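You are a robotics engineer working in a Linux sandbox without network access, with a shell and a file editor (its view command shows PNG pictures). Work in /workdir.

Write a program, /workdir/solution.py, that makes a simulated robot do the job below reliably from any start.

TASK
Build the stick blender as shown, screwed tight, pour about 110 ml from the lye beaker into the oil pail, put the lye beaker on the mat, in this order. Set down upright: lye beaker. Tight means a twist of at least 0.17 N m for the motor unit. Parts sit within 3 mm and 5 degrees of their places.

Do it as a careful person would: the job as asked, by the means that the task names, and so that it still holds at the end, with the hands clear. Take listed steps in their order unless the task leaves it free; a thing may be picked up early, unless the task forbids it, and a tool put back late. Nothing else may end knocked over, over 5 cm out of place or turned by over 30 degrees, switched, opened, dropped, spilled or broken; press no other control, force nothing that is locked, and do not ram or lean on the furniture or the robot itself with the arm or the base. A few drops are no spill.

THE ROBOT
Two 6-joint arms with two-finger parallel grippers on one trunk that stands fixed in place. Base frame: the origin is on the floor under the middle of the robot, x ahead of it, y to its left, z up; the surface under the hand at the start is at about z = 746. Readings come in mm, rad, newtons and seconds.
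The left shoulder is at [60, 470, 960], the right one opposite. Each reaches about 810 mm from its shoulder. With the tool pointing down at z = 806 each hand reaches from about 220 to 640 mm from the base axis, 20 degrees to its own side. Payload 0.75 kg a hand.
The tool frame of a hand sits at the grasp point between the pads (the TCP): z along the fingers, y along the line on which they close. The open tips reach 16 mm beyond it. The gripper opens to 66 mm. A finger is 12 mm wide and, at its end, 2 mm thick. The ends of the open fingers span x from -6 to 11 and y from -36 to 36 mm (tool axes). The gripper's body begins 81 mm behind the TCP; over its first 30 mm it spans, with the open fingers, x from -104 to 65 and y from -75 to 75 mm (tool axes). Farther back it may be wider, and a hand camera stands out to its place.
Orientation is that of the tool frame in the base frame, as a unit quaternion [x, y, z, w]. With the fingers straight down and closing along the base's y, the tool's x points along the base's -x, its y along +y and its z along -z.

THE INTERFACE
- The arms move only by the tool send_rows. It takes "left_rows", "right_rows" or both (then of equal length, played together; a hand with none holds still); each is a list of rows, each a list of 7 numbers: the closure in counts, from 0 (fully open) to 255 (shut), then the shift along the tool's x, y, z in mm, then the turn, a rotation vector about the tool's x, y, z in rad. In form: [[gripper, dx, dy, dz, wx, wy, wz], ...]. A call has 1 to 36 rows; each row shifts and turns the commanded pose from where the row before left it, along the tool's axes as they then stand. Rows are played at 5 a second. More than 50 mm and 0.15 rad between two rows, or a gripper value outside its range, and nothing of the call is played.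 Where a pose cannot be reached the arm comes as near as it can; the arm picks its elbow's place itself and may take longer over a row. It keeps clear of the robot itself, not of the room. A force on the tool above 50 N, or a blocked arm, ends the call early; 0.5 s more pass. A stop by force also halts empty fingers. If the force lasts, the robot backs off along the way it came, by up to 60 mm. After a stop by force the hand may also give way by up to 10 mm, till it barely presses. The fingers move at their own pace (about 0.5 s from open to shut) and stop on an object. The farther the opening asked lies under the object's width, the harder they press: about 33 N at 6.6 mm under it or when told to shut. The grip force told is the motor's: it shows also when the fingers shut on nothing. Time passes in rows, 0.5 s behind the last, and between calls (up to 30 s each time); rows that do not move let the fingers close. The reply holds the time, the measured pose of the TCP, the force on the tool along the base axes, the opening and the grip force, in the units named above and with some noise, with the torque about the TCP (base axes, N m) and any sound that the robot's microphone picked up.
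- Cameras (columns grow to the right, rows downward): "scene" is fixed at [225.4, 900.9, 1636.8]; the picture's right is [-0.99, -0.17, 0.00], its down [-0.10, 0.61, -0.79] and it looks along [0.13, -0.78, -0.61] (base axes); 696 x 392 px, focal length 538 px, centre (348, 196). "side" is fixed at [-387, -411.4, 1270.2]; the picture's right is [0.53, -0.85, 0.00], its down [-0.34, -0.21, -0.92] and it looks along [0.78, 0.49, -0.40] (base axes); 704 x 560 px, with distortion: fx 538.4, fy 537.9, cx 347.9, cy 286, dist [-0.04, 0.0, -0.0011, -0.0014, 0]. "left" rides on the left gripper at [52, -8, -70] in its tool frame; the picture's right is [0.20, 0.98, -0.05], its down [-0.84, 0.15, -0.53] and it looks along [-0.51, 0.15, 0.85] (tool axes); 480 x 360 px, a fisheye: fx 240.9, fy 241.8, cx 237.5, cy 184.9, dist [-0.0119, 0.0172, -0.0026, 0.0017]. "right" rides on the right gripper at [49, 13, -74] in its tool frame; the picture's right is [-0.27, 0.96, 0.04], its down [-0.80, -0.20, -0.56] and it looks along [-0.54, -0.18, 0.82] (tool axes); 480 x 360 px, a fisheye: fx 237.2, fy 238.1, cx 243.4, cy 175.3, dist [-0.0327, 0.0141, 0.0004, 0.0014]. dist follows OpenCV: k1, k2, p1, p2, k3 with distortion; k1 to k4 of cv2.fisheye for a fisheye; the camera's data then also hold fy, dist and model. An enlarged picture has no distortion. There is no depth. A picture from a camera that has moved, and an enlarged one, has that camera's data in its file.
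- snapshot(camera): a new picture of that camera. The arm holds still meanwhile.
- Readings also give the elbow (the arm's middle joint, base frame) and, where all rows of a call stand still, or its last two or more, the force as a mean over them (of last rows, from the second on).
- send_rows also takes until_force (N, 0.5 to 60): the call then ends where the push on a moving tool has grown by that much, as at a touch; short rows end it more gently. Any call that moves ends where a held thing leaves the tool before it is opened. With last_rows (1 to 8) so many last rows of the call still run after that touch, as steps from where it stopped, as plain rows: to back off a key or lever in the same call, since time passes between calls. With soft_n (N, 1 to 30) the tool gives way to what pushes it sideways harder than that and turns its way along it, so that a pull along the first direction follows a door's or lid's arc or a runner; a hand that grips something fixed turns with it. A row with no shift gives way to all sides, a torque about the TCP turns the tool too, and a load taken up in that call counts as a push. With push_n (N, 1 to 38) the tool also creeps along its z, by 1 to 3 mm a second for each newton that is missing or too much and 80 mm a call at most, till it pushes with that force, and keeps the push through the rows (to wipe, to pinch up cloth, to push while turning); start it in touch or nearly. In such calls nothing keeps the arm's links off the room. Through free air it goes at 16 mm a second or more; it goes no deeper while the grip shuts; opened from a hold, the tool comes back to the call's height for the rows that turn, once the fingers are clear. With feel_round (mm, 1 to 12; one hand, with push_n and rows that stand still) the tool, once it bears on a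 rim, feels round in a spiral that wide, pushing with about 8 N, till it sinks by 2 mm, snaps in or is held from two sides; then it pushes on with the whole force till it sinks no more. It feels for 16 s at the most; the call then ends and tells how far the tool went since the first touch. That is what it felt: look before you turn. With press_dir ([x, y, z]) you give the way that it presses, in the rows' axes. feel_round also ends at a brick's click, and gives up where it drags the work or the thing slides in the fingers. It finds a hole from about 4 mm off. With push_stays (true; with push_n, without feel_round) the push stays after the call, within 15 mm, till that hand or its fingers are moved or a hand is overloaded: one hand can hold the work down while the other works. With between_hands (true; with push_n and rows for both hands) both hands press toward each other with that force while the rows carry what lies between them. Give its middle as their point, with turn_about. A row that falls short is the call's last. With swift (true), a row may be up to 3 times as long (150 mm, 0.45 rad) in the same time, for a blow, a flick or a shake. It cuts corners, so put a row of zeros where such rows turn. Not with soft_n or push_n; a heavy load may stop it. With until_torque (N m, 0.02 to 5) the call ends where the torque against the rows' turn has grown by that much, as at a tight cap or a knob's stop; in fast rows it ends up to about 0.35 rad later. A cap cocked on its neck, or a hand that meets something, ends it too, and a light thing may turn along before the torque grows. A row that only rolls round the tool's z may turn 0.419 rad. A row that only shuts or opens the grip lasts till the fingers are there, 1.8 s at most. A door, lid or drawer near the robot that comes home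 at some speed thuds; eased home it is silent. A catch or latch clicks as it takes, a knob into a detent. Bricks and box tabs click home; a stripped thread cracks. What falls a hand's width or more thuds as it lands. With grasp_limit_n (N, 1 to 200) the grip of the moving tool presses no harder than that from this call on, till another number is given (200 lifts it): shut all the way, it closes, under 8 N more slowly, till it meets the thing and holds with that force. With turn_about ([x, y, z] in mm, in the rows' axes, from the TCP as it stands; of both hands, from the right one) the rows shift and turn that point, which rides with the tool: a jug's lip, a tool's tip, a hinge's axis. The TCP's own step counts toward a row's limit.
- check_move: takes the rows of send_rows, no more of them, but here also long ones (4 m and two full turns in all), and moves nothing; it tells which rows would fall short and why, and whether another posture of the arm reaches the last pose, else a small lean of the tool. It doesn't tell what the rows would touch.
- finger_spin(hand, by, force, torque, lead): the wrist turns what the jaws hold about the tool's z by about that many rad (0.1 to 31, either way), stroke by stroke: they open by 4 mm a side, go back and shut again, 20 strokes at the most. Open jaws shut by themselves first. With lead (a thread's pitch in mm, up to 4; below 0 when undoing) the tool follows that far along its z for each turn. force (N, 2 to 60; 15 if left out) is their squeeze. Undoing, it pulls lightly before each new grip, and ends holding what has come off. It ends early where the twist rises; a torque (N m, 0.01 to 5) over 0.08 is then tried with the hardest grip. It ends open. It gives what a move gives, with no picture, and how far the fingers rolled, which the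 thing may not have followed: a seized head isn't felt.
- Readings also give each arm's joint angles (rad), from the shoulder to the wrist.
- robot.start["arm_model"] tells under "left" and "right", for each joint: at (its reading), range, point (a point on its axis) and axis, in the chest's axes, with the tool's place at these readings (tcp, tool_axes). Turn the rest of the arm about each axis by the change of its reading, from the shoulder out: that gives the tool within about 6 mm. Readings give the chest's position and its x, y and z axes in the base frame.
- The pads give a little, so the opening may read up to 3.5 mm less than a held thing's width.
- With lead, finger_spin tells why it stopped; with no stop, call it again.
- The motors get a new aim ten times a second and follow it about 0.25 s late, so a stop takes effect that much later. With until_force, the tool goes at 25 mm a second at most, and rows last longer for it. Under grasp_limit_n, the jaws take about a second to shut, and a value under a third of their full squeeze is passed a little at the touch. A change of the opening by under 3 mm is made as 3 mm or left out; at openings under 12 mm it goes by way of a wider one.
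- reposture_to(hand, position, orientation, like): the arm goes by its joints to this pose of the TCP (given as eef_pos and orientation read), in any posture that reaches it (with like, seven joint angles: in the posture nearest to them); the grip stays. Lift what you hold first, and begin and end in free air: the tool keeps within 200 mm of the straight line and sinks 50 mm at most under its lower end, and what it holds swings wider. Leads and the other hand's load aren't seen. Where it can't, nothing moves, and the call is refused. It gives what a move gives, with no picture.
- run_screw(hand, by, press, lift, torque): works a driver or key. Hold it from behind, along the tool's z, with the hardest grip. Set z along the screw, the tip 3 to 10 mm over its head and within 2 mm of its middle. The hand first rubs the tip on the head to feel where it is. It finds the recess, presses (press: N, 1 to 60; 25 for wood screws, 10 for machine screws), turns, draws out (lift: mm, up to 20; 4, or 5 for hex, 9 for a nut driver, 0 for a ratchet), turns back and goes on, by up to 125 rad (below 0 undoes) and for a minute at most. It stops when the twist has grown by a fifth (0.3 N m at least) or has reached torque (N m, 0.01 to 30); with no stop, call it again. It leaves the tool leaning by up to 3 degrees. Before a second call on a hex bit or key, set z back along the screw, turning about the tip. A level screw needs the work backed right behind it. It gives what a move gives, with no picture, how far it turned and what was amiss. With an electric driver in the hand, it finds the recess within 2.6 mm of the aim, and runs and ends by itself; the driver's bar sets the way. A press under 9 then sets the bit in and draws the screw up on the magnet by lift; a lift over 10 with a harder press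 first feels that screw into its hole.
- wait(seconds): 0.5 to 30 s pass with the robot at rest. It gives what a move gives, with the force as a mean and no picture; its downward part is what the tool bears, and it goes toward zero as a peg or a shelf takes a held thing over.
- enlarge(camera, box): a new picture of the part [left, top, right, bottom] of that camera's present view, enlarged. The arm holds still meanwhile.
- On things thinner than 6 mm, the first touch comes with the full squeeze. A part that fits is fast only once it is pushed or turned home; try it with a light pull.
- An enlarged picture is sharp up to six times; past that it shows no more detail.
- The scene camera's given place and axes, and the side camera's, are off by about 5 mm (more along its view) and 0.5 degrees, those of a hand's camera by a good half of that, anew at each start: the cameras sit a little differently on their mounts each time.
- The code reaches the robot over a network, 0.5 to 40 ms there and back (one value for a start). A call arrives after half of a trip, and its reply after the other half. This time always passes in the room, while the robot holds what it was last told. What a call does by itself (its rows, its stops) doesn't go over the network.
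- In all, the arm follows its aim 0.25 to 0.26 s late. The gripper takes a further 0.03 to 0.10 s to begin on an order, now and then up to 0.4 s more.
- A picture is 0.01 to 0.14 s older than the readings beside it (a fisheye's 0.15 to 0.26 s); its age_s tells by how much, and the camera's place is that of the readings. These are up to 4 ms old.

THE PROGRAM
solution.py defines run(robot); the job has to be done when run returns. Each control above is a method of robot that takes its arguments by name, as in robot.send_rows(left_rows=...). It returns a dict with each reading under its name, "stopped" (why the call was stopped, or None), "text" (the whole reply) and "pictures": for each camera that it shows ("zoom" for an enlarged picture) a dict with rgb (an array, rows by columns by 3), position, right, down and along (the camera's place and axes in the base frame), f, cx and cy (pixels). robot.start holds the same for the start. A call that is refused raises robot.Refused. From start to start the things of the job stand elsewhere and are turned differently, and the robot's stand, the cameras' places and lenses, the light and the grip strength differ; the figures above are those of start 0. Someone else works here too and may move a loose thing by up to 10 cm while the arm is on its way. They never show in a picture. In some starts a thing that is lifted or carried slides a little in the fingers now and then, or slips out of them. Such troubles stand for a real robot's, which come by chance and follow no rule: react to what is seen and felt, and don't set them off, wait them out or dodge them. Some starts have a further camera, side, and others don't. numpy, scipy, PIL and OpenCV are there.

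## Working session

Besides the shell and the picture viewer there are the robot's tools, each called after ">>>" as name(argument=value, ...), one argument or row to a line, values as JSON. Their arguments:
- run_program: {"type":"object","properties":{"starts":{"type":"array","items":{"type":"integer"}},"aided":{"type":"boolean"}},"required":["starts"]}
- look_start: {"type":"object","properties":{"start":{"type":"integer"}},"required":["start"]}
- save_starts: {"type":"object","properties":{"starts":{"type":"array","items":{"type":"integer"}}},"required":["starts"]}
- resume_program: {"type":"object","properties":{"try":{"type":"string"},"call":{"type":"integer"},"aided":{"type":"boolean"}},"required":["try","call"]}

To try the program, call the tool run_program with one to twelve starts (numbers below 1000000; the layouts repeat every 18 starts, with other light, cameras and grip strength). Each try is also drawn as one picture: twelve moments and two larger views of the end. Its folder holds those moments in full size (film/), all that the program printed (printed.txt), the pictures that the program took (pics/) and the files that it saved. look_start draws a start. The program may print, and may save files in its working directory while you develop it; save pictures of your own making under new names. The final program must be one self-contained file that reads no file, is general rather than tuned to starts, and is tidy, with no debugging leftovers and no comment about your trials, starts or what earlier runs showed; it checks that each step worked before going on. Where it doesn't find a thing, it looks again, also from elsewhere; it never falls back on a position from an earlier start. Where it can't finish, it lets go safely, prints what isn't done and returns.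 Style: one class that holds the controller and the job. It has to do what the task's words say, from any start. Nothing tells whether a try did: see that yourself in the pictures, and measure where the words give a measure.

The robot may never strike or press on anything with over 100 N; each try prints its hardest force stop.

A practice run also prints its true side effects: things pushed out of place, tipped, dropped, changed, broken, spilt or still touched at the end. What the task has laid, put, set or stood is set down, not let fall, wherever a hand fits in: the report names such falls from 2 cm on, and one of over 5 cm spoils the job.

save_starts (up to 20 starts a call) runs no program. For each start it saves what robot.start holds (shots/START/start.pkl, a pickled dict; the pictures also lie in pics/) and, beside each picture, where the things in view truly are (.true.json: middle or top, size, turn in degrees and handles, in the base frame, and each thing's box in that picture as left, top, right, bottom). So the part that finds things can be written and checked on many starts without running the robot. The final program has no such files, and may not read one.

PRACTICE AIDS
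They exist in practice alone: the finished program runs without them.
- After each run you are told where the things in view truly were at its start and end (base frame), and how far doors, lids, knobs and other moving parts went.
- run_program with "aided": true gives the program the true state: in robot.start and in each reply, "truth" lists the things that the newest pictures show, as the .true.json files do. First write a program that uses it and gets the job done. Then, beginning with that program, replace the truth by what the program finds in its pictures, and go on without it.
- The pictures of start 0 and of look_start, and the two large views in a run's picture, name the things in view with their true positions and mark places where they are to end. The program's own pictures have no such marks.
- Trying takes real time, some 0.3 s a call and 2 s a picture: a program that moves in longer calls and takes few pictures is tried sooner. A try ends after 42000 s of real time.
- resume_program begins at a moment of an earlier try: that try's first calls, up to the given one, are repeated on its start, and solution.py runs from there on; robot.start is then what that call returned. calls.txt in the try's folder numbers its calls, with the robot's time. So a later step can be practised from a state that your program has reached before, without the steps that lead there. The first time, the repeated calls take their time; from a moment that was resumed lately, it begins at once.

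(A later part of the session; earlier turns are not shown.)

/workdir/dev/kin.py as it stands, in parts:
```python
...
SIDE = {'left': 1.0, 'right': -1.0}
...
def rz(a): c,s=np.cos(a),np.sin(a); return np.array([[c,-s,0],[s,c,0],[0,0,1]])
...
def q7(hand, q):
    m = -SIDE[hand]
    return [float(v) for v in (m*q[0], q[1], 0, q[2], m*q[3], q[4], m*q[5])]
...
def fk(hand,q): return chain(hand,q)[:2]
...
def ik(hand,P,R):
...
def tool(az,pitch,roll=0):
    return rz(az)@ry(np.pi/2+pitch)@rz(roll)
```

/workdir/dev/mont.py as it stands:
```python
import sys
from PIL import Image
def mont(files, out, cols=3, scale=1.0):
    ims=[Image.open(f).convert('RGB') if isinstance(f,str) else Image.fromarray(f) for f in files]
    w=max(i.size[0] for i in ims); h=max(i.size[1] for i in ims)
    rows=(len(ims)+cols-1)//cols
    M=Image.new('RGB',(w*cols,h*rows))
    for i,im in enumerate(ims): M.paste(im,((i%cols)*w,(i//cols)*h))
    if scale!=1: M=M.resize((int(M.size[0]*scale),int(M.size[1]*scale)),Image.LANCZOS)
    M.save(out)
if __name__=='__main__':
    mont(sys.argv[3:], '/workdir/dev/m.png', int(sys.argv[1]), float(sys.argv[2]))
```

View /workdir/dev/m.png

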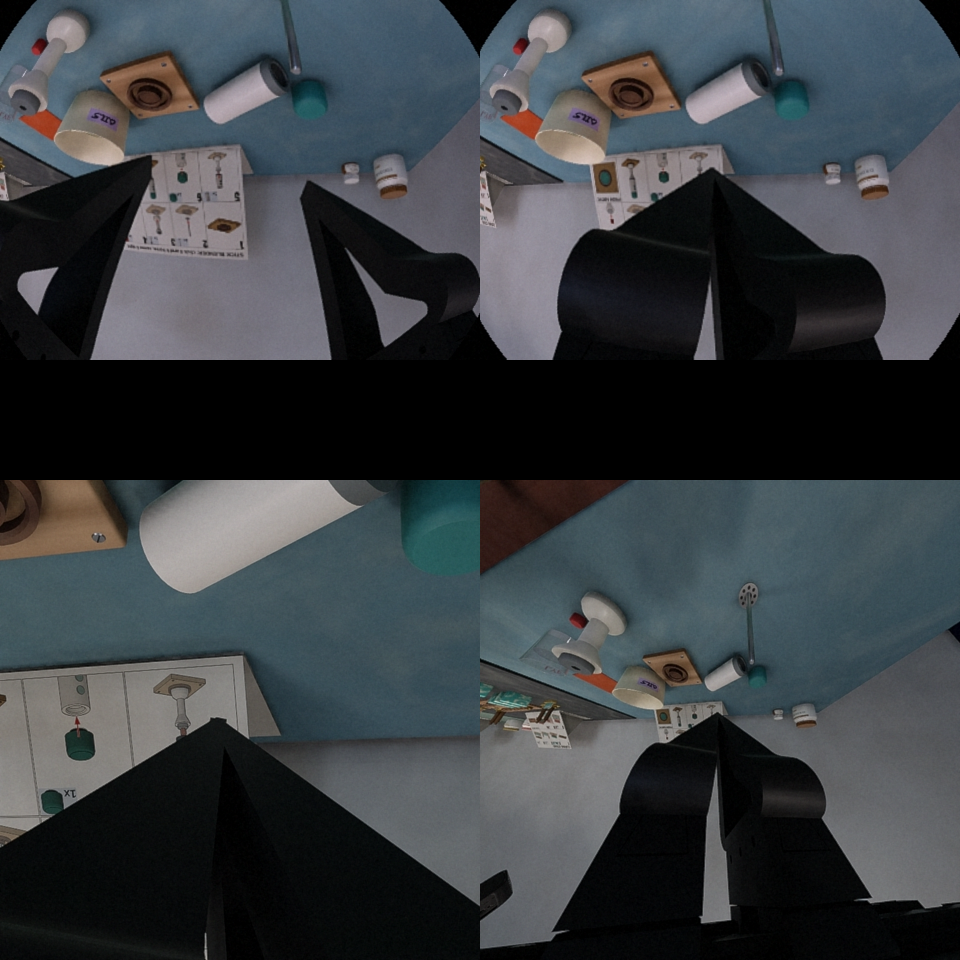

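View /workdir/runs/003_start0/film.png

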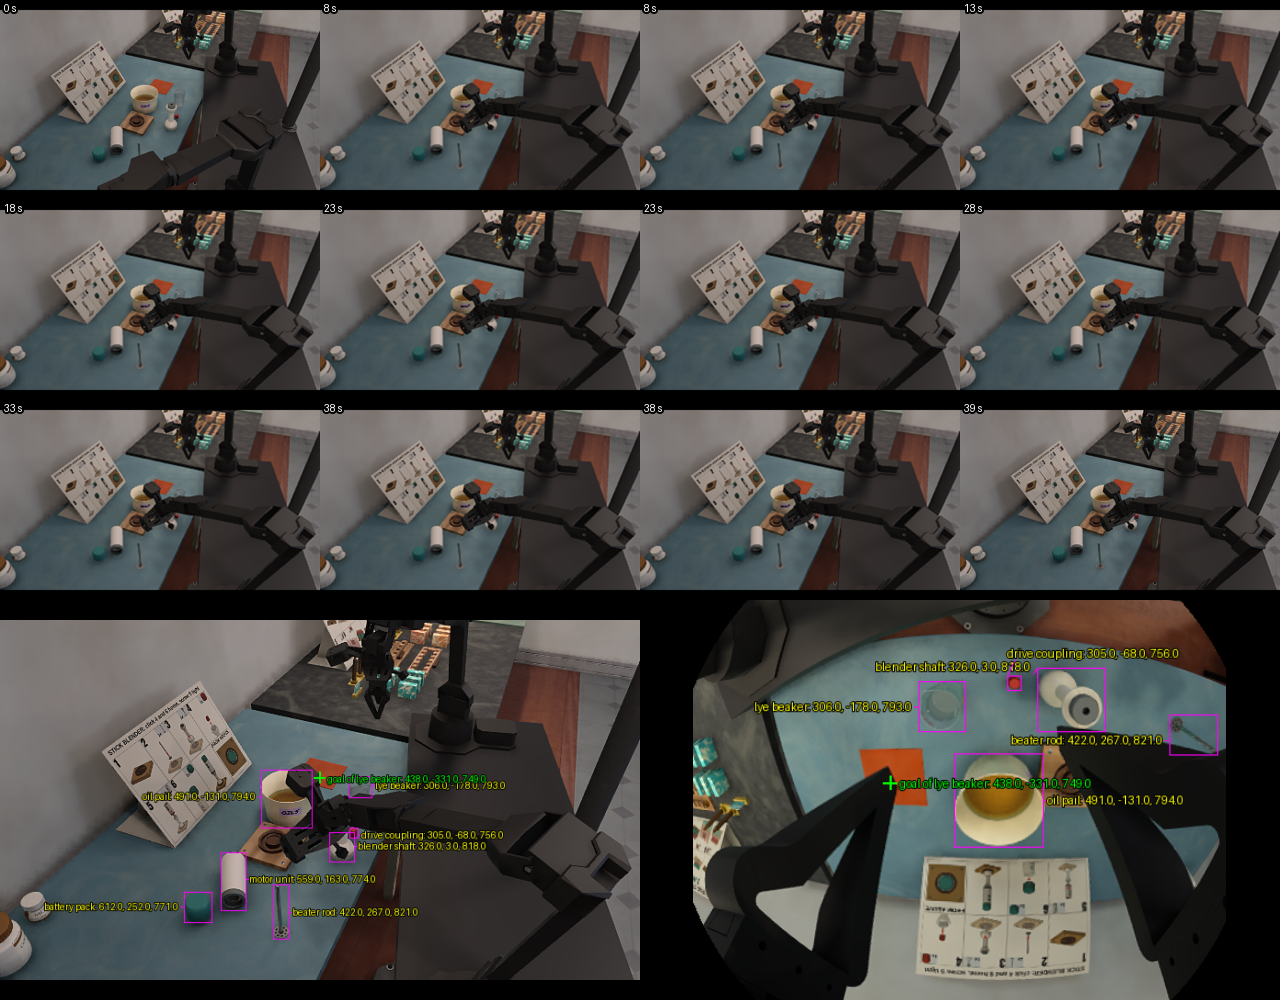

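```bash
cd /workdir
cat > dev/e2.py <<'EOF'
def run(robot):
    log=[]; n=[0]
    def call(name, **kw):
        r=getattr(robot,name)(**kw); n[0]+=1
        log.append((n[0],name,kw,{k:v for k,v in r.items() if k not in('pictures','text')})); return r
    T={t['name']:t for t in robot.start['truth']}
    z0=T['oil pail']['foot_top_z'][0]
    def go(h,q):
        P,R=fk(h,q)
        return call('reposture_to',hand=h,position=list(P),orientation=list(Rot.from_matrix(R).as_quat()),like=q7(h,q))
    park={h:ik(h,np.array([330,480*SIDE[h],1100.]),tool(0,1.0))[0] for h in SIDE}
    for h in SIDE: go(h,park[h])
    for cam in ('side','scene'):
        c=robot.start['pictures'][cam]
        call('snapshot',camera=cam)
        for name,t in T.items():
            p=np.array(t.get('centre',t.get('top')))-c['position']; d=p@c['along']
            u=c['cx']+c['f']*(p@c['right'])/d; v=c['cy']+c['f']*(p@c['down'])/d; w=max(30,0.6*max(t['size'])*c['f']/d+6)
            try: call('enlarge',camera=cam,box=[u-w,v-w,u+w,v+w])
            except robot.Refused as e: print(cam,name,e)
        H,W=c['rgb'].shape[:2]
        for i in range(3):
            for j in range(3): call('enlarge',camera=cam,box=[W*i/3,H*j/3,W*(i+1)/3,H*(j+1)/3])
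    rng=np.random.default_rng(1)
    for h in SIDE:
        k=0
        while k<22:
            P=np.array([rng.uniform(200,480),SIDE[h]*rng.uniform(0,420),z0+rng.uniform(250,340)])
            aim=np.array([480,-30*SIDE[h]])-P[:2]
            az=np.arctan2(aim[1],aim[0])+rng.uniform(-.4,.4)
            s=[q for q in ik(h,P,tool(az,rng.uniform(0.55,1.45),rng.uniform(-.4,.4))) if abs(q[3])<2.2 and abs(q[5])<2.5]
            if not s: continue
            try: go(h,s[0])
            except robot.Refused as e: print(h,str(e)[:100]); continue
            k+=1
            call('wait',seconds=0.5)
            call('snapshot',camera=h)
            for b in ([60,0,240,180],[240,0,420,180]): call('enlarge',camera=h,box=b)
        go(h,park[h])
    pickle.dump((T,log),open('log.pkl','wb'))
EOF
cat dev/kin.py dev/e2.py > solution.py
```

```text
(no output)
```

>>> run_program(
  starts=[3,12,15],
  aided=true,
)

```text
start 3: the program ran to its end; ended at 149 s after 260 calls; force stops 0; side effects: none; picture: runs/004_start3/film.png
truly, at the start (base frame, mm): beater rod middle [270.0, 382.0, 822.0], turned 62.0 degrees; blender shaft middle [263.0, 10.0, 819.0], turned -174.0 degrees; drive coupling middle [425.0, 392.0, 759.0], turned 95.0 degrees; motor unit middle [454.0, 273.0, 776.0], turned -17.0 degrees; battery pack middle [300.0, 90.0, 773.0], turned -52.0 degrees; lye beaker middle [345.0, -174.0, 797.0], turned 52.0 degrees; oil pail middle [483.0, -119.0, 797.0], turned 90.0 degrees; mat top [520.0, -259.0, 752.0], turned -80.0 degrees
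truly, at the end (base frame, mm): beater rod middle [270.0, 382.0, 822.0], turned 62.0 degrees; blender shaft middle [263.0, 10.0, 819.0], turned -174.0 degrees; drive coupling middle [425.0, 392.0, 759.0], turned 95.0 degrees; motor unit middle [454.0, 273.0, 776.0], turned -17.0 degrees; battery pack middle [300.0, 90.0, 773.0], turned -52.0 degrees; lye beaker middle [345.0, -174.0, 797.0], turned 52.0 degrees; oil pail middle [483.0, -119.0, 797.0], turned 90.0 degrees; mat top [520.0, -259.0, 752.0], turned -80.0 degrees
side beater rod 603.3181188506692 is not a number from 0 to 560

start 12: the program ran to its end; ended at 143 s after 260 calls; force stops 0; side effects: none; picture: runs/004_start12/film.png
truly, at the start (base frame, mm): beater rod middle [455.0, 211.0, 820.0], turned -151.0 degrees; blender shaft middle [365.0, 121.0, 817.0], turned -27.0 degrees; drive coupling middle [307.0, 42.0, 760.0], turned 15.0 degrees; motor unit middle [371.0, 300.0, 776.0], turned 166.0 degrees; battery pack middle [533.0, 170.0, 773.0], turned 161.0 degrees; lye beaker middle [605.0, -109.0, 798.0], turned -132.0 degrees; oil pail middle [388.0, -94.0, 798.0], turned -160.0 degrees; mat top [564.0, -322.0, 753.0], turned -83.0 degrees
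truly, at the end (base frame, mm): beater rod middle [455.0, 211.0, 820.0], turned -151.0 degrees; blender shaft middle [365.0, 121.0, 817.0], turned -27.0 degrees; drive coupling middle [307.0, 42.0, 760.0], turned 15.0 degrees; motor unit middle [371.0, 300.0, 776.0], turned 166.0 degrees; battery pack middle [533.0, 170.0, 773.0], turned 161.0 degrees; lye beaker middle [605.0, -109.0, 798.0], turned -132.0 degrees; oil pail middle [388.0, -94.0, 798.0], turned -160.0 degrees; mat top [564.0, -322.0, 753.0], turned -83.0 degrees

start 15: the program ran to its end; ended at 148 s after 260 calls; force stops 0; side effects: none; picture: runs/004_start15/film.png
truly, at the start (base frame, mm): beater rod middle [546.0, -11.0, 830.0], turned 59.0 degrees; blender shaft middle [323.0, 207.0, 827.0], turned 141.0 degrees; drive coupling middle [416.0, 262.0, 762.0], turned -117.0 degrees; motor unit middle [266.0, 44.0, 780.0], turned -90.0 degrees; battery pack middle [481.0, 192.0, 777.0], turned 88.0 degrees; lye beaker middle [242.0, -172.0, 799.0], turned 98.0 degrees; oil pail middle [384.0, -118.0, 799.0], turned -86.0 degrees; mat top [404.0, -324.0, 754.0], turned -100.0 degrees
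truly, at the end (base frame, mm): beater rod middle [546.0, -11.0, 830.0], turned 59.0 degrees; blender shaft middle [323.0, 207.0, 827.0], turned 141.0 degrees; drive coupling middle [416.0, 262.0, 762.0], turned -117.0 degrees; motor unit middle [266.0, 44.0, 780.0], turned -90.0 degrees; battery pack middle [481.0, 192.0, 777.0], turned 88.0 degrees; lye beaker middle [242.0, -172.0, 799.0], turned 98.0 degrees; oil pail middle [384.0, -118.0, 799.0], turned -86.0 degrees; mat top [404.0, -324.0, 754.0], turned -100.0 degrees
```

```bash
cd /workdir; ls runs; ls runs/004_start3/pics/*.png | head -50 | xargs -n1 basename | tr '\n' ' '; df -h . | tail -1; du -sh runs
```

```text
002_start0
003_start0
004_start12
004_start15
004_start3
000_left.png 000_right.png 000_scene.png 000_side.png 003_side.png 004_zoom.png 005_zoom.png 006_zoom.png 007_zoom.png 008_zoom.png 009_zoom.png 010_zoom.png 011_zoom.png 012_zoom.png 013_zoom.png 014_zoom.png 015_zoom.png 016_zoom.png 017_zoom.png 018_zoom.png 019_zoom.png 020_scene.png 021_zoom.png 022_zoom.png 023_zoom.png 024_zoom.png 025_zoom.png 026_zoom.png 027_zoom.png 028_zoom.png 029_zoom.png 030_zoom.png 031_zoom.png 032_zoom.png 033_zoom.png 034_zoom.png 035_zoom.png 036_zoom.png 037_zoom.png 040_left.png 041_zoom.png 042_zoom.png 046_left.png 047_zoom.png 048_zoom.png 051_left.png 052_zoom.png 053_zoom.png 057_left.png 058_zoom.png /dev/vda        252G  1.7G   80G   2% /
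203M	runs
```

```bash
cd /workdir; python3 dev/mont.py 4 0.72 runs/004_start12/pics/0{04,05,06,07,08,09,10,16}_zoom.png; cp dev/m.png dev/m2.png;  python3 dev/mont.py 4 0.8 $(ls runs/004_start12/pics/*_left.png | sed -n 2,9p) $(ls runs/004_start12/pics/*_right.png | sed -n 2,5p)
```

```text
(no output)
```

View /workdir/dev/m2.png

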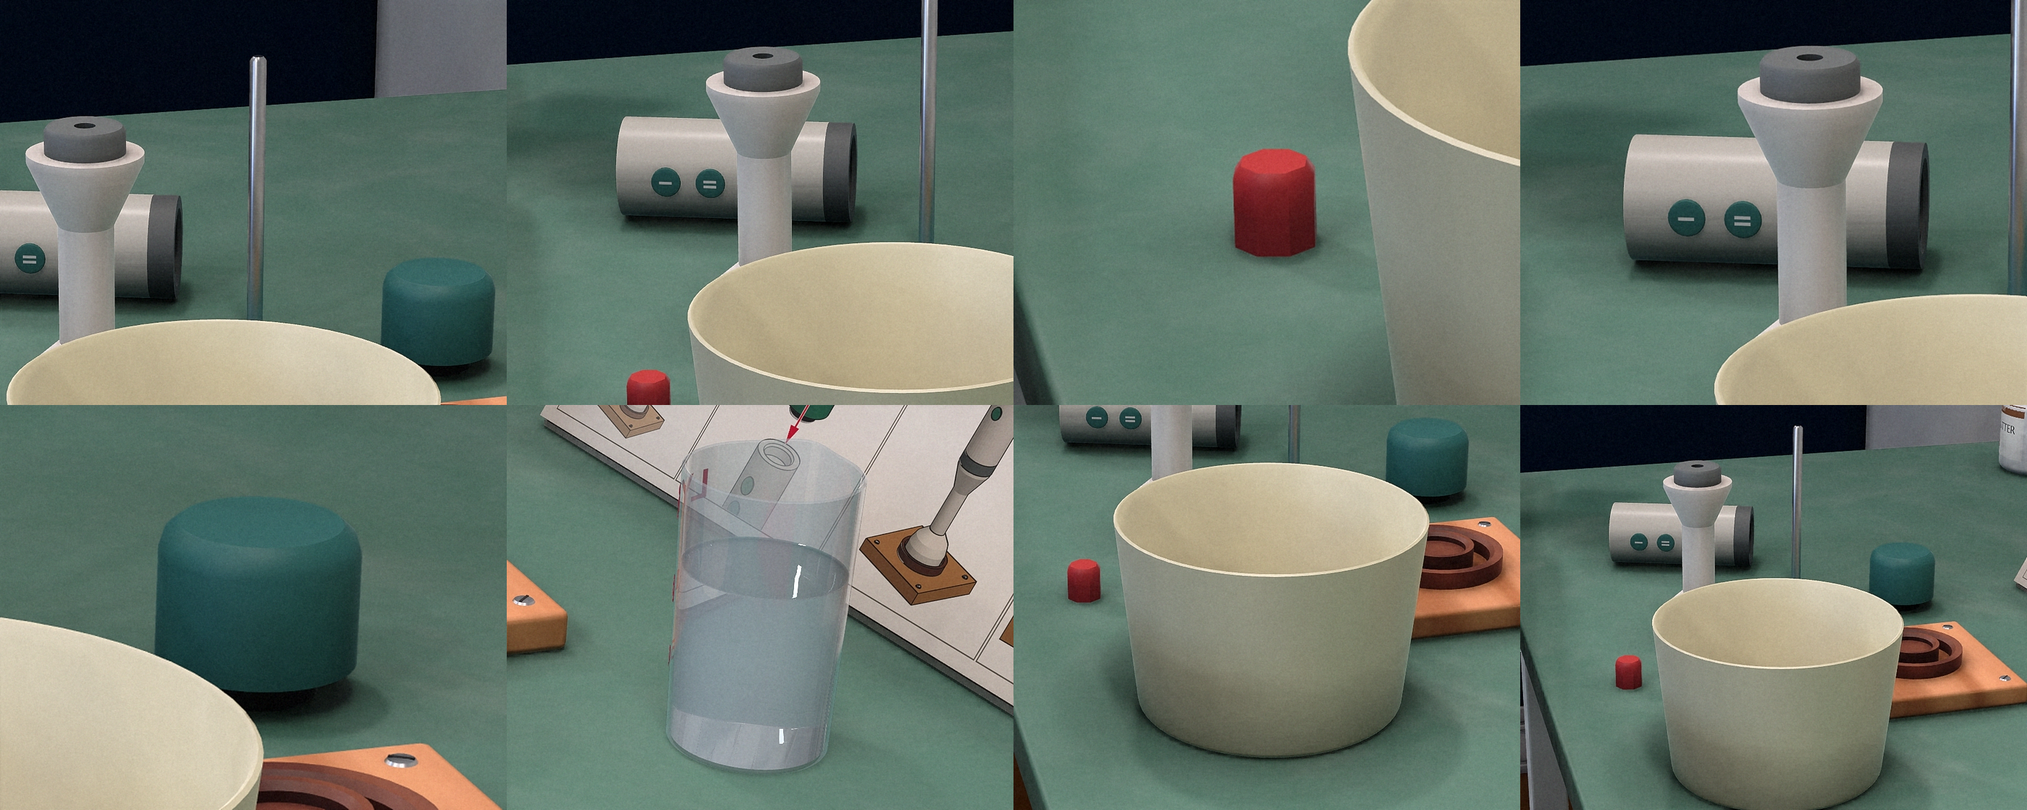

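View /workdir/dev/m.png

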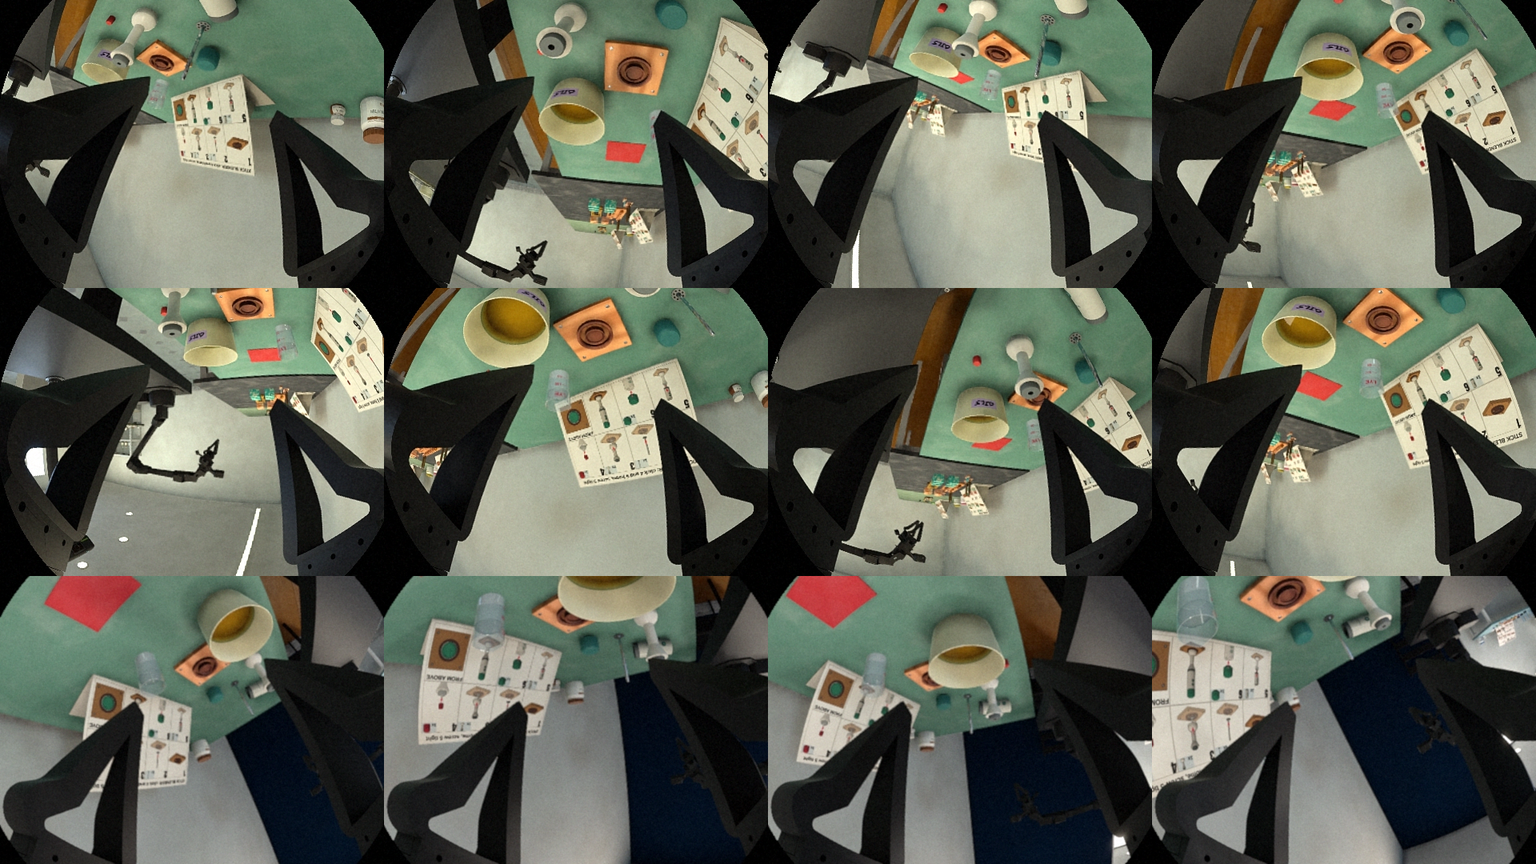

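```bash
cd /workdir; cat > dev/rect.py <<'EOF'
import json, pickle, glob, numpy as np, cv2, sys
from PIL import Image
from mont import mont
def load(f):
    d=json.load(open(f.replace('.png','.json'))); d['rgb']=np.array(Image.open(f).convert('RGB'))
    for k in ('position','right','down','along'): d[k]=np.array(d[k])
    return d
def proj(c,X):
    p=X-c['position']; d=p@c['along']
    return np.stack([c['cx']+c['f']*(p@c['right'])/d-.5, c['cy']+c['f']*(p@c['down'])/d-.5],-1)
def rect(c,foot,s,w,h,k=4):
    d=np.array(foot)-c['position']; e=np.array([d[1],-d[0],0]); e/=np.linalg.norm(e)
    xs=np.arange(-w,w,1/k); zs=np.arange(h,-25,-1/k)
    X=np.array(foot)+s*(xs[None,:,None]*e+zs[:,None,None]*np.array([0,0,1.]))
    uv=proj(c,X).astype(np.float32)
    im=cv2.remap(c['rgb'],uv[...,0],uv[...,1],cv2.INTER_CUBIC)
    im=(255*(im/255.)**0.7).astype(np.uint8)
    for x in range(-w//10*10,w,10):
        for z in range(-20,h,10): cv2.circle(im,(int((x+w)*k),int((h-z)*k)),1,(255,255,0) if x and z%50 else (255,0,0),-1)
    return im
if __name__=='__main__':
    r='../runs/002_start0/pics/'
    s=144/140
    c=load(r+'005_zoom.png'); c2=load(r+'011_zoom.png')
    ims=[rect(c,[422,267,746],s,40,165),rect(c,[326,3,746],s,50,165),rect(c,[485,35,746],s,100,165),rect(c2,[306,-178,746],1,50,165)]
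    Image.fromarray(np.hstack(ims)).save('m.png')
EOF
cd dev; python3 rect.py
```

```text
(no output)
```

View /workdir/dev/m.png

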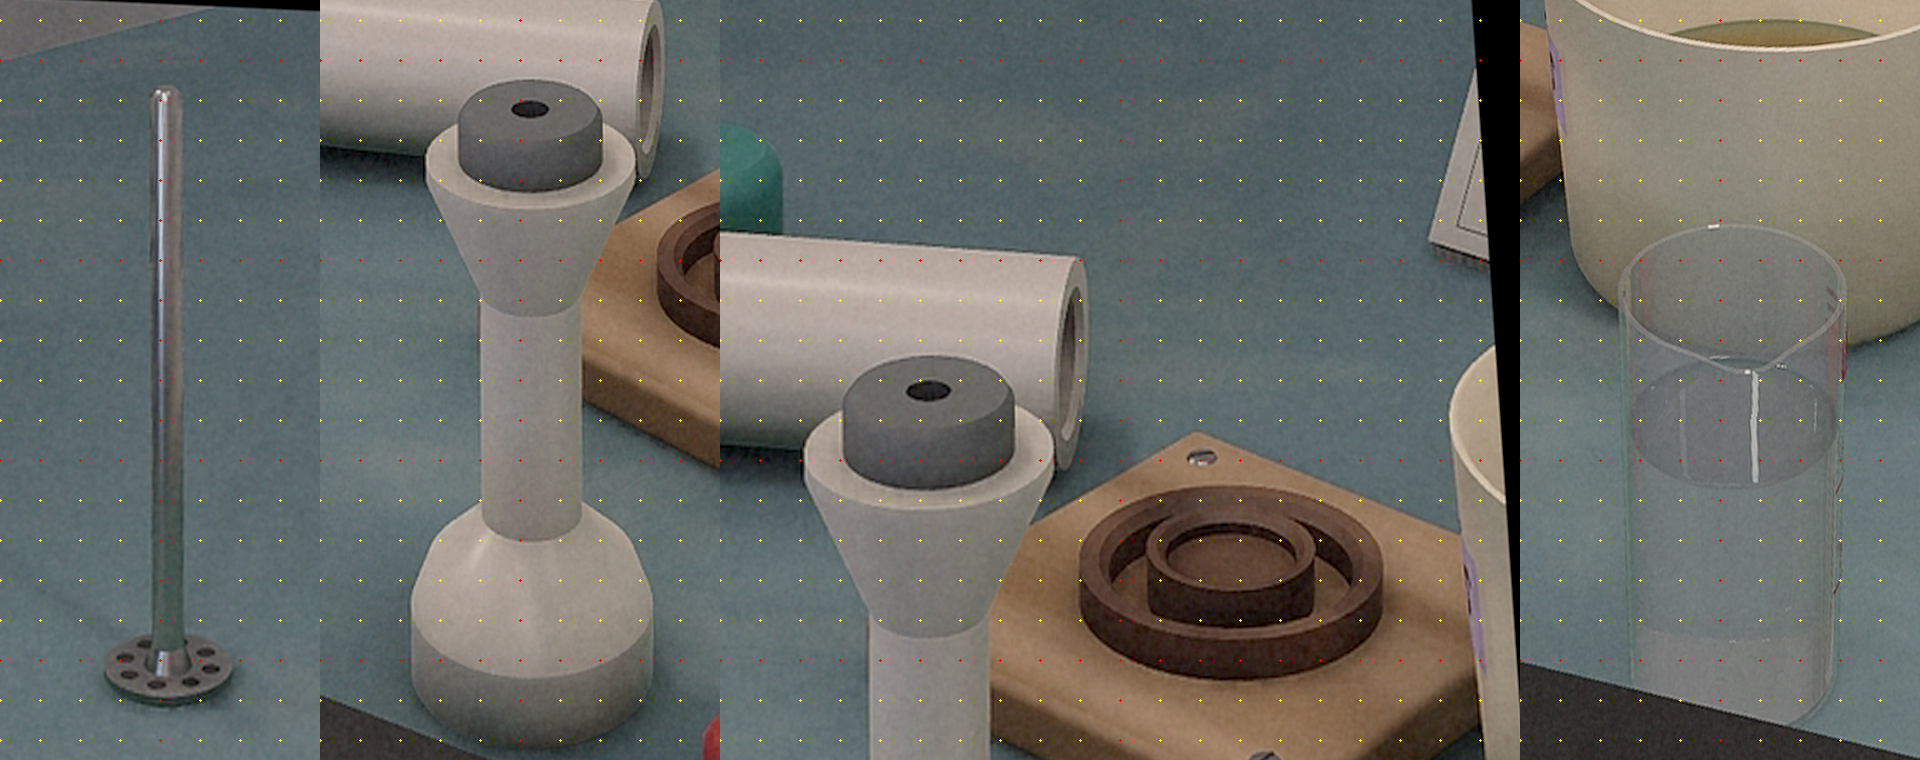

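```bash
cd /workdir; cat > dev/vis.py <<'EOF'
import numpy as np, cv2
from types import SimpleNamespace as NS
from scipy.spatial.transform import Rotation as Rot
def unit(v): return v/np.linalg.norm(v,axis=-1,keepdims=True)
def turn(v): return Rot.from_rotvec(v).as_matrix()
# profile rows: radius, height, ring weight (0: no visible edge there), 1 if the wall to the next row is an outer wall
PROFILES = {
 'rod': [(0,0,0,0),(16,0,1,0),(16,2,1,0),(6,2,0,1),(4,8,0,1),(4,143.5,0,0),(2.3,146,0,0),(0,146,0,0)],
 'shaft': [(28,0,0,0),(30,0,1,1),(30,16,1,1),(22,32,0,1),(12.5,39,1,1),(12.5,94,1,1),(26.5,124,0,0),(26.5,126,1,0),(18,126,1,1),(18,138,0,0),(16.5,140,1,0),(4.7,140,1,0),(4.7,120,0,0)],
 'coupling': [(0,0,0,0),(9.7,0,1,1),(9.7,17.5,0,0),(7.7,20,1,0),(0,20,0,0)],
 'motor': [(19,14,0,0),(19,0,1,0),(27,0,1,1),(27,15,1,1),(27,125,1,0),(19,125,1,0),(19,115,0,0),(0,115,0,0)],
 'battery': [(0,0,0,0),(18,0,0,1),(18,8,0,0),(27,8,1,1),(27,43,0,0),(22,48,1,0),(0,48,0,0)],
 'pail': [(0,0,0,0),(66,0,1,1),(74,95.5,1,0),(72,95.5,0,0),(64,2,0,0)],
 'beaker': [(26,0,1,1),(28,95,1,0)],
 'jig': [(38,15,1,1),(38,25,1,0),(32,25,1,0),(31,15,0,0),(21,15,0,1),(21,27,1,0),(17.5,27,1,0),(16.5,23,0,0),(0,23,0,0)],
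}
SLABS = {'jig': [62,62,15], 'mat': [65,65,3], 'leaflet':[200,140,1]}
def thing(name,p,R=np.eye(3),s=1.):
    return NS(name=name,p=np.array(p,float),R=np.array(R,float),s=s,profile=np.array(PROFILES.get(name,np.zeros((0,4))),float),slab=np.array(SLABS[name],float) if name in SLABS else None)
def make_view(pic):
    lab=cv2.cvtColor(pic['rgb'].astype(np.float32)/255,cv2.COLOR_RGB2Lab)
    lab=cv2.GaussianBlur(lab,(0,0),0.8)*np.float32([1,1.3,1.3])
    return NS(rgb=pic['rgb'],lab=lab,f=np.array([pic['f'],pic.get('fy',pic['f'])]),c=np.array([pic['cx'],pic['cy']])-0.5,
              model=pic.get('model'),dist=pic.get('dist'),size=np.array(lab.shape[1::-1]),
              p=np.array(pic['position'],float),R=Rot.from_matrix(np.column_stack([pic['right'],pic['down'],pic['along']])).as_matrix())
def pixel(v,Y):
    """camera-frame points to pixels"""
    if v.model=='fisheye':
        r=np.hypot(Y[...,0],Y[...,1])+1e-9; a=np.arctan2(r,Y[...,2]); b=np.minimum(a,1.4)**2; k=v.dist
        xy=Y[...,:2]*(a*(1+b*(k[0]+b*(k[1]+b*(k[2]+b*k[3]))))/r)[...,None]
    else:
        xy=Y[...,:2]/np.maximum(Y[...,2:],1e-3)
        if v.dist is not None:
            k=v.dist; x,y=xy[...,0],xy[...,1]; b=np.minimum(x*x+y*y,1.5); g=1+b*(k[0]+b*(k[1]+b*k[4]))
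            xy=np.stack([x*g+2*k[2]*x*y+k[3]*(b+2*x*x),y*g+k[2]*(b+2*y*y)+2*k[3]*x*y],-1)
    return xy*v.f+v.c
def project(v,X): return pixel(v,(X-v.p)@v.R)
def outline(t,eye,n=48):
    """edge points and tangents of a thing seen from eye"""
    e=(eye-t.p)@t.R/t.s
    X=[];T=[];K=[]
    a=np.arctan2(e[1],e[0]); d=np.hypot(e[0],e[1])
    for i,(r,z,w,wall) in enumerate(t.profile):
        if w:
            m=n if r>8 else n//3
            b=a+(np.arange(m)+.5)*2*np.pi/m
            X.append(np.c_[r*np.cos(b),r*np.sin(b),np.full(m,z)]); T.append(np.c_[-np.sin(b),np.cos(b),np.zeros(m)]); K.append(np.full(m,i))
        if wall:
            r1,z1=t.profile[i+1,:2]; k=(r1-r)/(z1-z); c=(r+k*(e[2]-z))/d
            m=max(2,int(abs(PROFILES[t.name][i+1][1]-PROFILES[t.name][i][1])*n/200)); u=((np.arange(m)+.5)/m)[:,None]
            for sg in (-1,1):
                b=a+sg*np.arccos(np.clip(c,-1,1)); A=np.array([r*np.cos(b),r*np.sin(b),z]); B=np.array([r1*np.cos(b),r1*np.sin(b),z1])
                X.append(A+u*(B-A)); T.append(np.tile(unit(B-A),(m,1))); K.append(np.full(m,100+i if abs(c)<1 else -1))
    if t.slab is not None:
        C=np.array([[1,1,1],[-1,1,1],[-1,-1,1],[1,-1,1],[1,1,1]])*t.slab; m=n//3; u=((np.arange(m)+.5)/m*.92+.04)[:,None]
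        for A,B in zip(C,C[1:]):
            X.append(A+u*(B-A)); T.append(np.tile(unit(B-A),(m,1))); K.append(np.full(m,200))
            if t.slab[2]>8: X.append(X[-1]*[1,1,0]); T.append(T[-1]); K.append(np.full(m,201))
    return t.p+t.s*np.vstack(X)@t.R.T, np.vstack(T)@t.R.T, np.concatenate(K)
def hidden(t,X,eye,grow=0.):
    """which of the points X are hidden from eye by the thing"""
    A=(X-t.p)@t.R/t.s; D=(eye-t.p)@t.R/t.s-A; L=np.linalg.norm(D,axis=1); D=D/L[:,None]
    out=np.zeros(len(X),bool)
    with np.errstate(all='ignore'):
        for (r,z,_,_),(r1,z1,_,_) in zip(t.profile,t.profile[1:]):
            if abs(z1-z)<.3:
                s=(z-A[:,2])/D[:,2]; q=np.hypot(A[:,0]+s*D[:,0],A[:,1]+s*D[:,1])
                out|=(s>1.5)&(s<L)&(q>min(r,r1))&(q<max(r,r1)+grow); continue
            k=(r1-r)/(z1-z); q=r+grow-.05+k*(A[:,2]-z)
            a=D[:,0]**2+D[:,1]**2-(k*D[:,2])**2; b=A[:,0]*D[:,0]+A[:,1]*D[:,1]-q*k*D[:,2]; c=A[:,0]**2+A[:,1]**2-q*q
            root=np.sqrt(b*b-a*c)
            for s in ((-b+root)/a,(-b-root)/a):
                h=A[:,2]+s*D[:,2]; out|=(s>1.5)&(s<L)&(h>min(z,z1))&(h<max(z,z1))
        if t.slab is not None:
            u=(t.slab*[-1,-1,0]-A)/D; w=(t.slab-A)/D
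            near=np.minimum(u,w).max(1); far=np.maximum(u,w).min(1)
            out|=(far>np.maximum(near,0)+.5)&(near<L)&(far>1.5)
    return out
def visible(v,t,others,n=48):
    X,T,K=outline(t,v.p,n)
    Y=(X-v.p)@v.R; u=pixel(v,Y)
    ok=(K>=0)&(Y[:,2]>5)&(u>3).all(1)&(u<v.size-4).all(1)
    if v.model=='fisheye': ok&=np.hypot(*(u-v.size/2).T)<235
    if getattr(v,'mask',None) is not None: ok[ok]=~v.mask[u[ok,1].astype(int),u[ok,0].astype(int)]
    for o in others:
        if o.name!='beaker' and ok.any(): ok[ok]=~hidden(o,X[ok],v.p,0 if o is t else 1.5)
    return X,T,K,ok
def match(v,X,T,sigma):
    """nearest strong edge across each model edge: pixel, normal, offset (px), strength"""
    u=project(v,X); d=unit(project(v,X+.3*T)-u); n=np.c_[-d[:,1],d[:,0]]
    L=int(np.ceil(2.5*np.max(sigma)))+2
    s=np.arange(-L,L+1)
    g=(u[:,None,None]+s[None,:,None,None]*n[:,None,None]+np.array([-2,0,2.])[None,None,:,None]*d[:,None,None]).astype(np.float32)
    c=cv2.remap(v.lab,g.reshape(len(u),-1,2),None,cv2.INTER_LINEAR,borderMode=cv2.BORDER_REPLICATE).reshape(len(u),len(s),3,3)
    m=c.mean(2); G=np.linalg.norm(m[:,2:]-m[:,:-2],axis=2)/2
    along=np.linalg.norm(c[:,1:-1,2]-c[:,1:-1,0],axis=2)/4
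    peak=(G[:,1:-1]>=G[:,:-2])&(G[:,1:-1]>G[:,2:])&(G[:,1:-1]>2*along[:,1:-1])
    S=np.sqrt(G[:,1:-1])*peak*np.exp(-.5*(s[2:-2]/np.reshape(sigma,(-1,1)))**2)*np.clip(G[:,1:-1]/v.noise-1,0,1)
    j=S.argmax(1); i=np.arange(len(u)); a,b,c=G[i,j],G[i,j+1],G[i,j+2]
    off=s[2:-2][j]+np.clip(.5*(a-c)/np.minimum(a-2*b+c,-1e-6),-.5,.5)
    return u,n,off,np.where(S[i,j]>0,np.clip(b/v.noise/2-.5,0,1),0)
def noise(v):
    g=np.linalg.norm(v.lab[::3,2:]-v.lab[::3,:-2],axis=2)/2
    v.noise=max(.45,1.5*float(np.median(g[v.lab[::3,2:,0]>15])))
def pixel_gradient(v,X,n):
    """world gradient of the pixel coordinate along n"""
    u=project(v,X)
    return np.stack([((project(v,X+.05*e)-u)*n).sum(1)/.05 for e in np.eye(3)],1)
EOF
cat > dev/off.py <<'EOF'
import json, pickle, glob, os, numpy as np, cv2, sys
from PIL import Image
from mont import mont
from vis import *
import kin
np.set_printoptions(precision=2,suppress=True,linewidth=200)
NAMES={'beater rod':'rod','blender shaft':'shaft','drive coupling':'coupling','motor unit':'motor','battery pack':'battery','lye beaker':'beaker','oil pail':'pail','mat':'mat'}
def loadpic(f):
    d=json.load(open(f.replace('.png','.json'))); d['rgb']=np.array(Image.open(f).convert('RGB'))
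    for k in ('position','right','down','along'): d[k]=np.array(d[k])
    return d
def loadview(f):
    v=make_view(loadpic(f)); noise(v); v.file=f; return v
def truth_things(T):
    z0=T['oil pail']['foot_top_z'][0]; s=(T['beater rod']['size'][2]+T['blender shaft']['size'][2]+T['motor unit']['size'][2])/(146+140+125)
    W={}
    for k,n in NAMES.items():
        t=T[k]; c=np.array(t.get('centre',t.get('top'))); R=kin.rz(np.radians(t['yaw']))
        W[n]=thing(n,[c[0],c[1],z0],R,s if n not in('beaker','pail','mat') else 1.)
    return W,z0,s
def draw(v,W,k=1,col=(255,255,0)):
    im=cv2.resize(v.rgb,None,fx=k,fy=k,interpolation=cv2.INTER_CUBIC)
    for t in W:
        X,T,K,ok=visible(v,t,W)
        for u in project(v,X[ok]): 
            x,y=((u+.5)*k).astype(int); im[y,x]=col
            if k>1: im[y-1:y+1,x-1:x+1]=col
    return im
def ray(v,u):
    y=np.array([*((np.array(u)-v.c)/v.f),1.])
    for _ in range(30): y[:2]+=(u-pixel(v,y))/v.f
    return v.R@y
def onplane(v,u,z):
    d=ray(v,u); return v.p+d*(z-v.p[2])/d[2]
EOF
cd dev; python3 - <<'EOF'
from off import *
ims=[]
for s in (3,12,15):
    r=f'../runs/004_start{s}/'
    T,log=pickle.load(open(r+'log.pkl','rb'))
    W,z0,sc=truth_things(T); del W['motor']
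    for cam in ('scene','side'):
        f=sorted(glob.glob(r+f'pics/*_{cam}.png'))[1]; v=loadview(f); print(f,v.noise,v.size)
        ims.append(draw(v,list(W.values())))
mont(ims[0::2]+ims[1::2],'m.png',3)
EOF
```

```text
../runs/004_start3/pics/020_scene.png 0.45 [696 392]
../runs/004_start3/pics/003_side.png 0.9842553734779358 [704 560]
../runs/004_start12/pics/021_scene.png 0.6745807081460953 [696 392]
../runs/004_start12/pics/003_side.png 0.9194853901863098 [704 560]
../runs/004_start15/pics/021_scene.png 0.7982203960418701 [696 392]
../runs/004_start15/pics/003_side.png 0.6252771019935608 [704 560]
```

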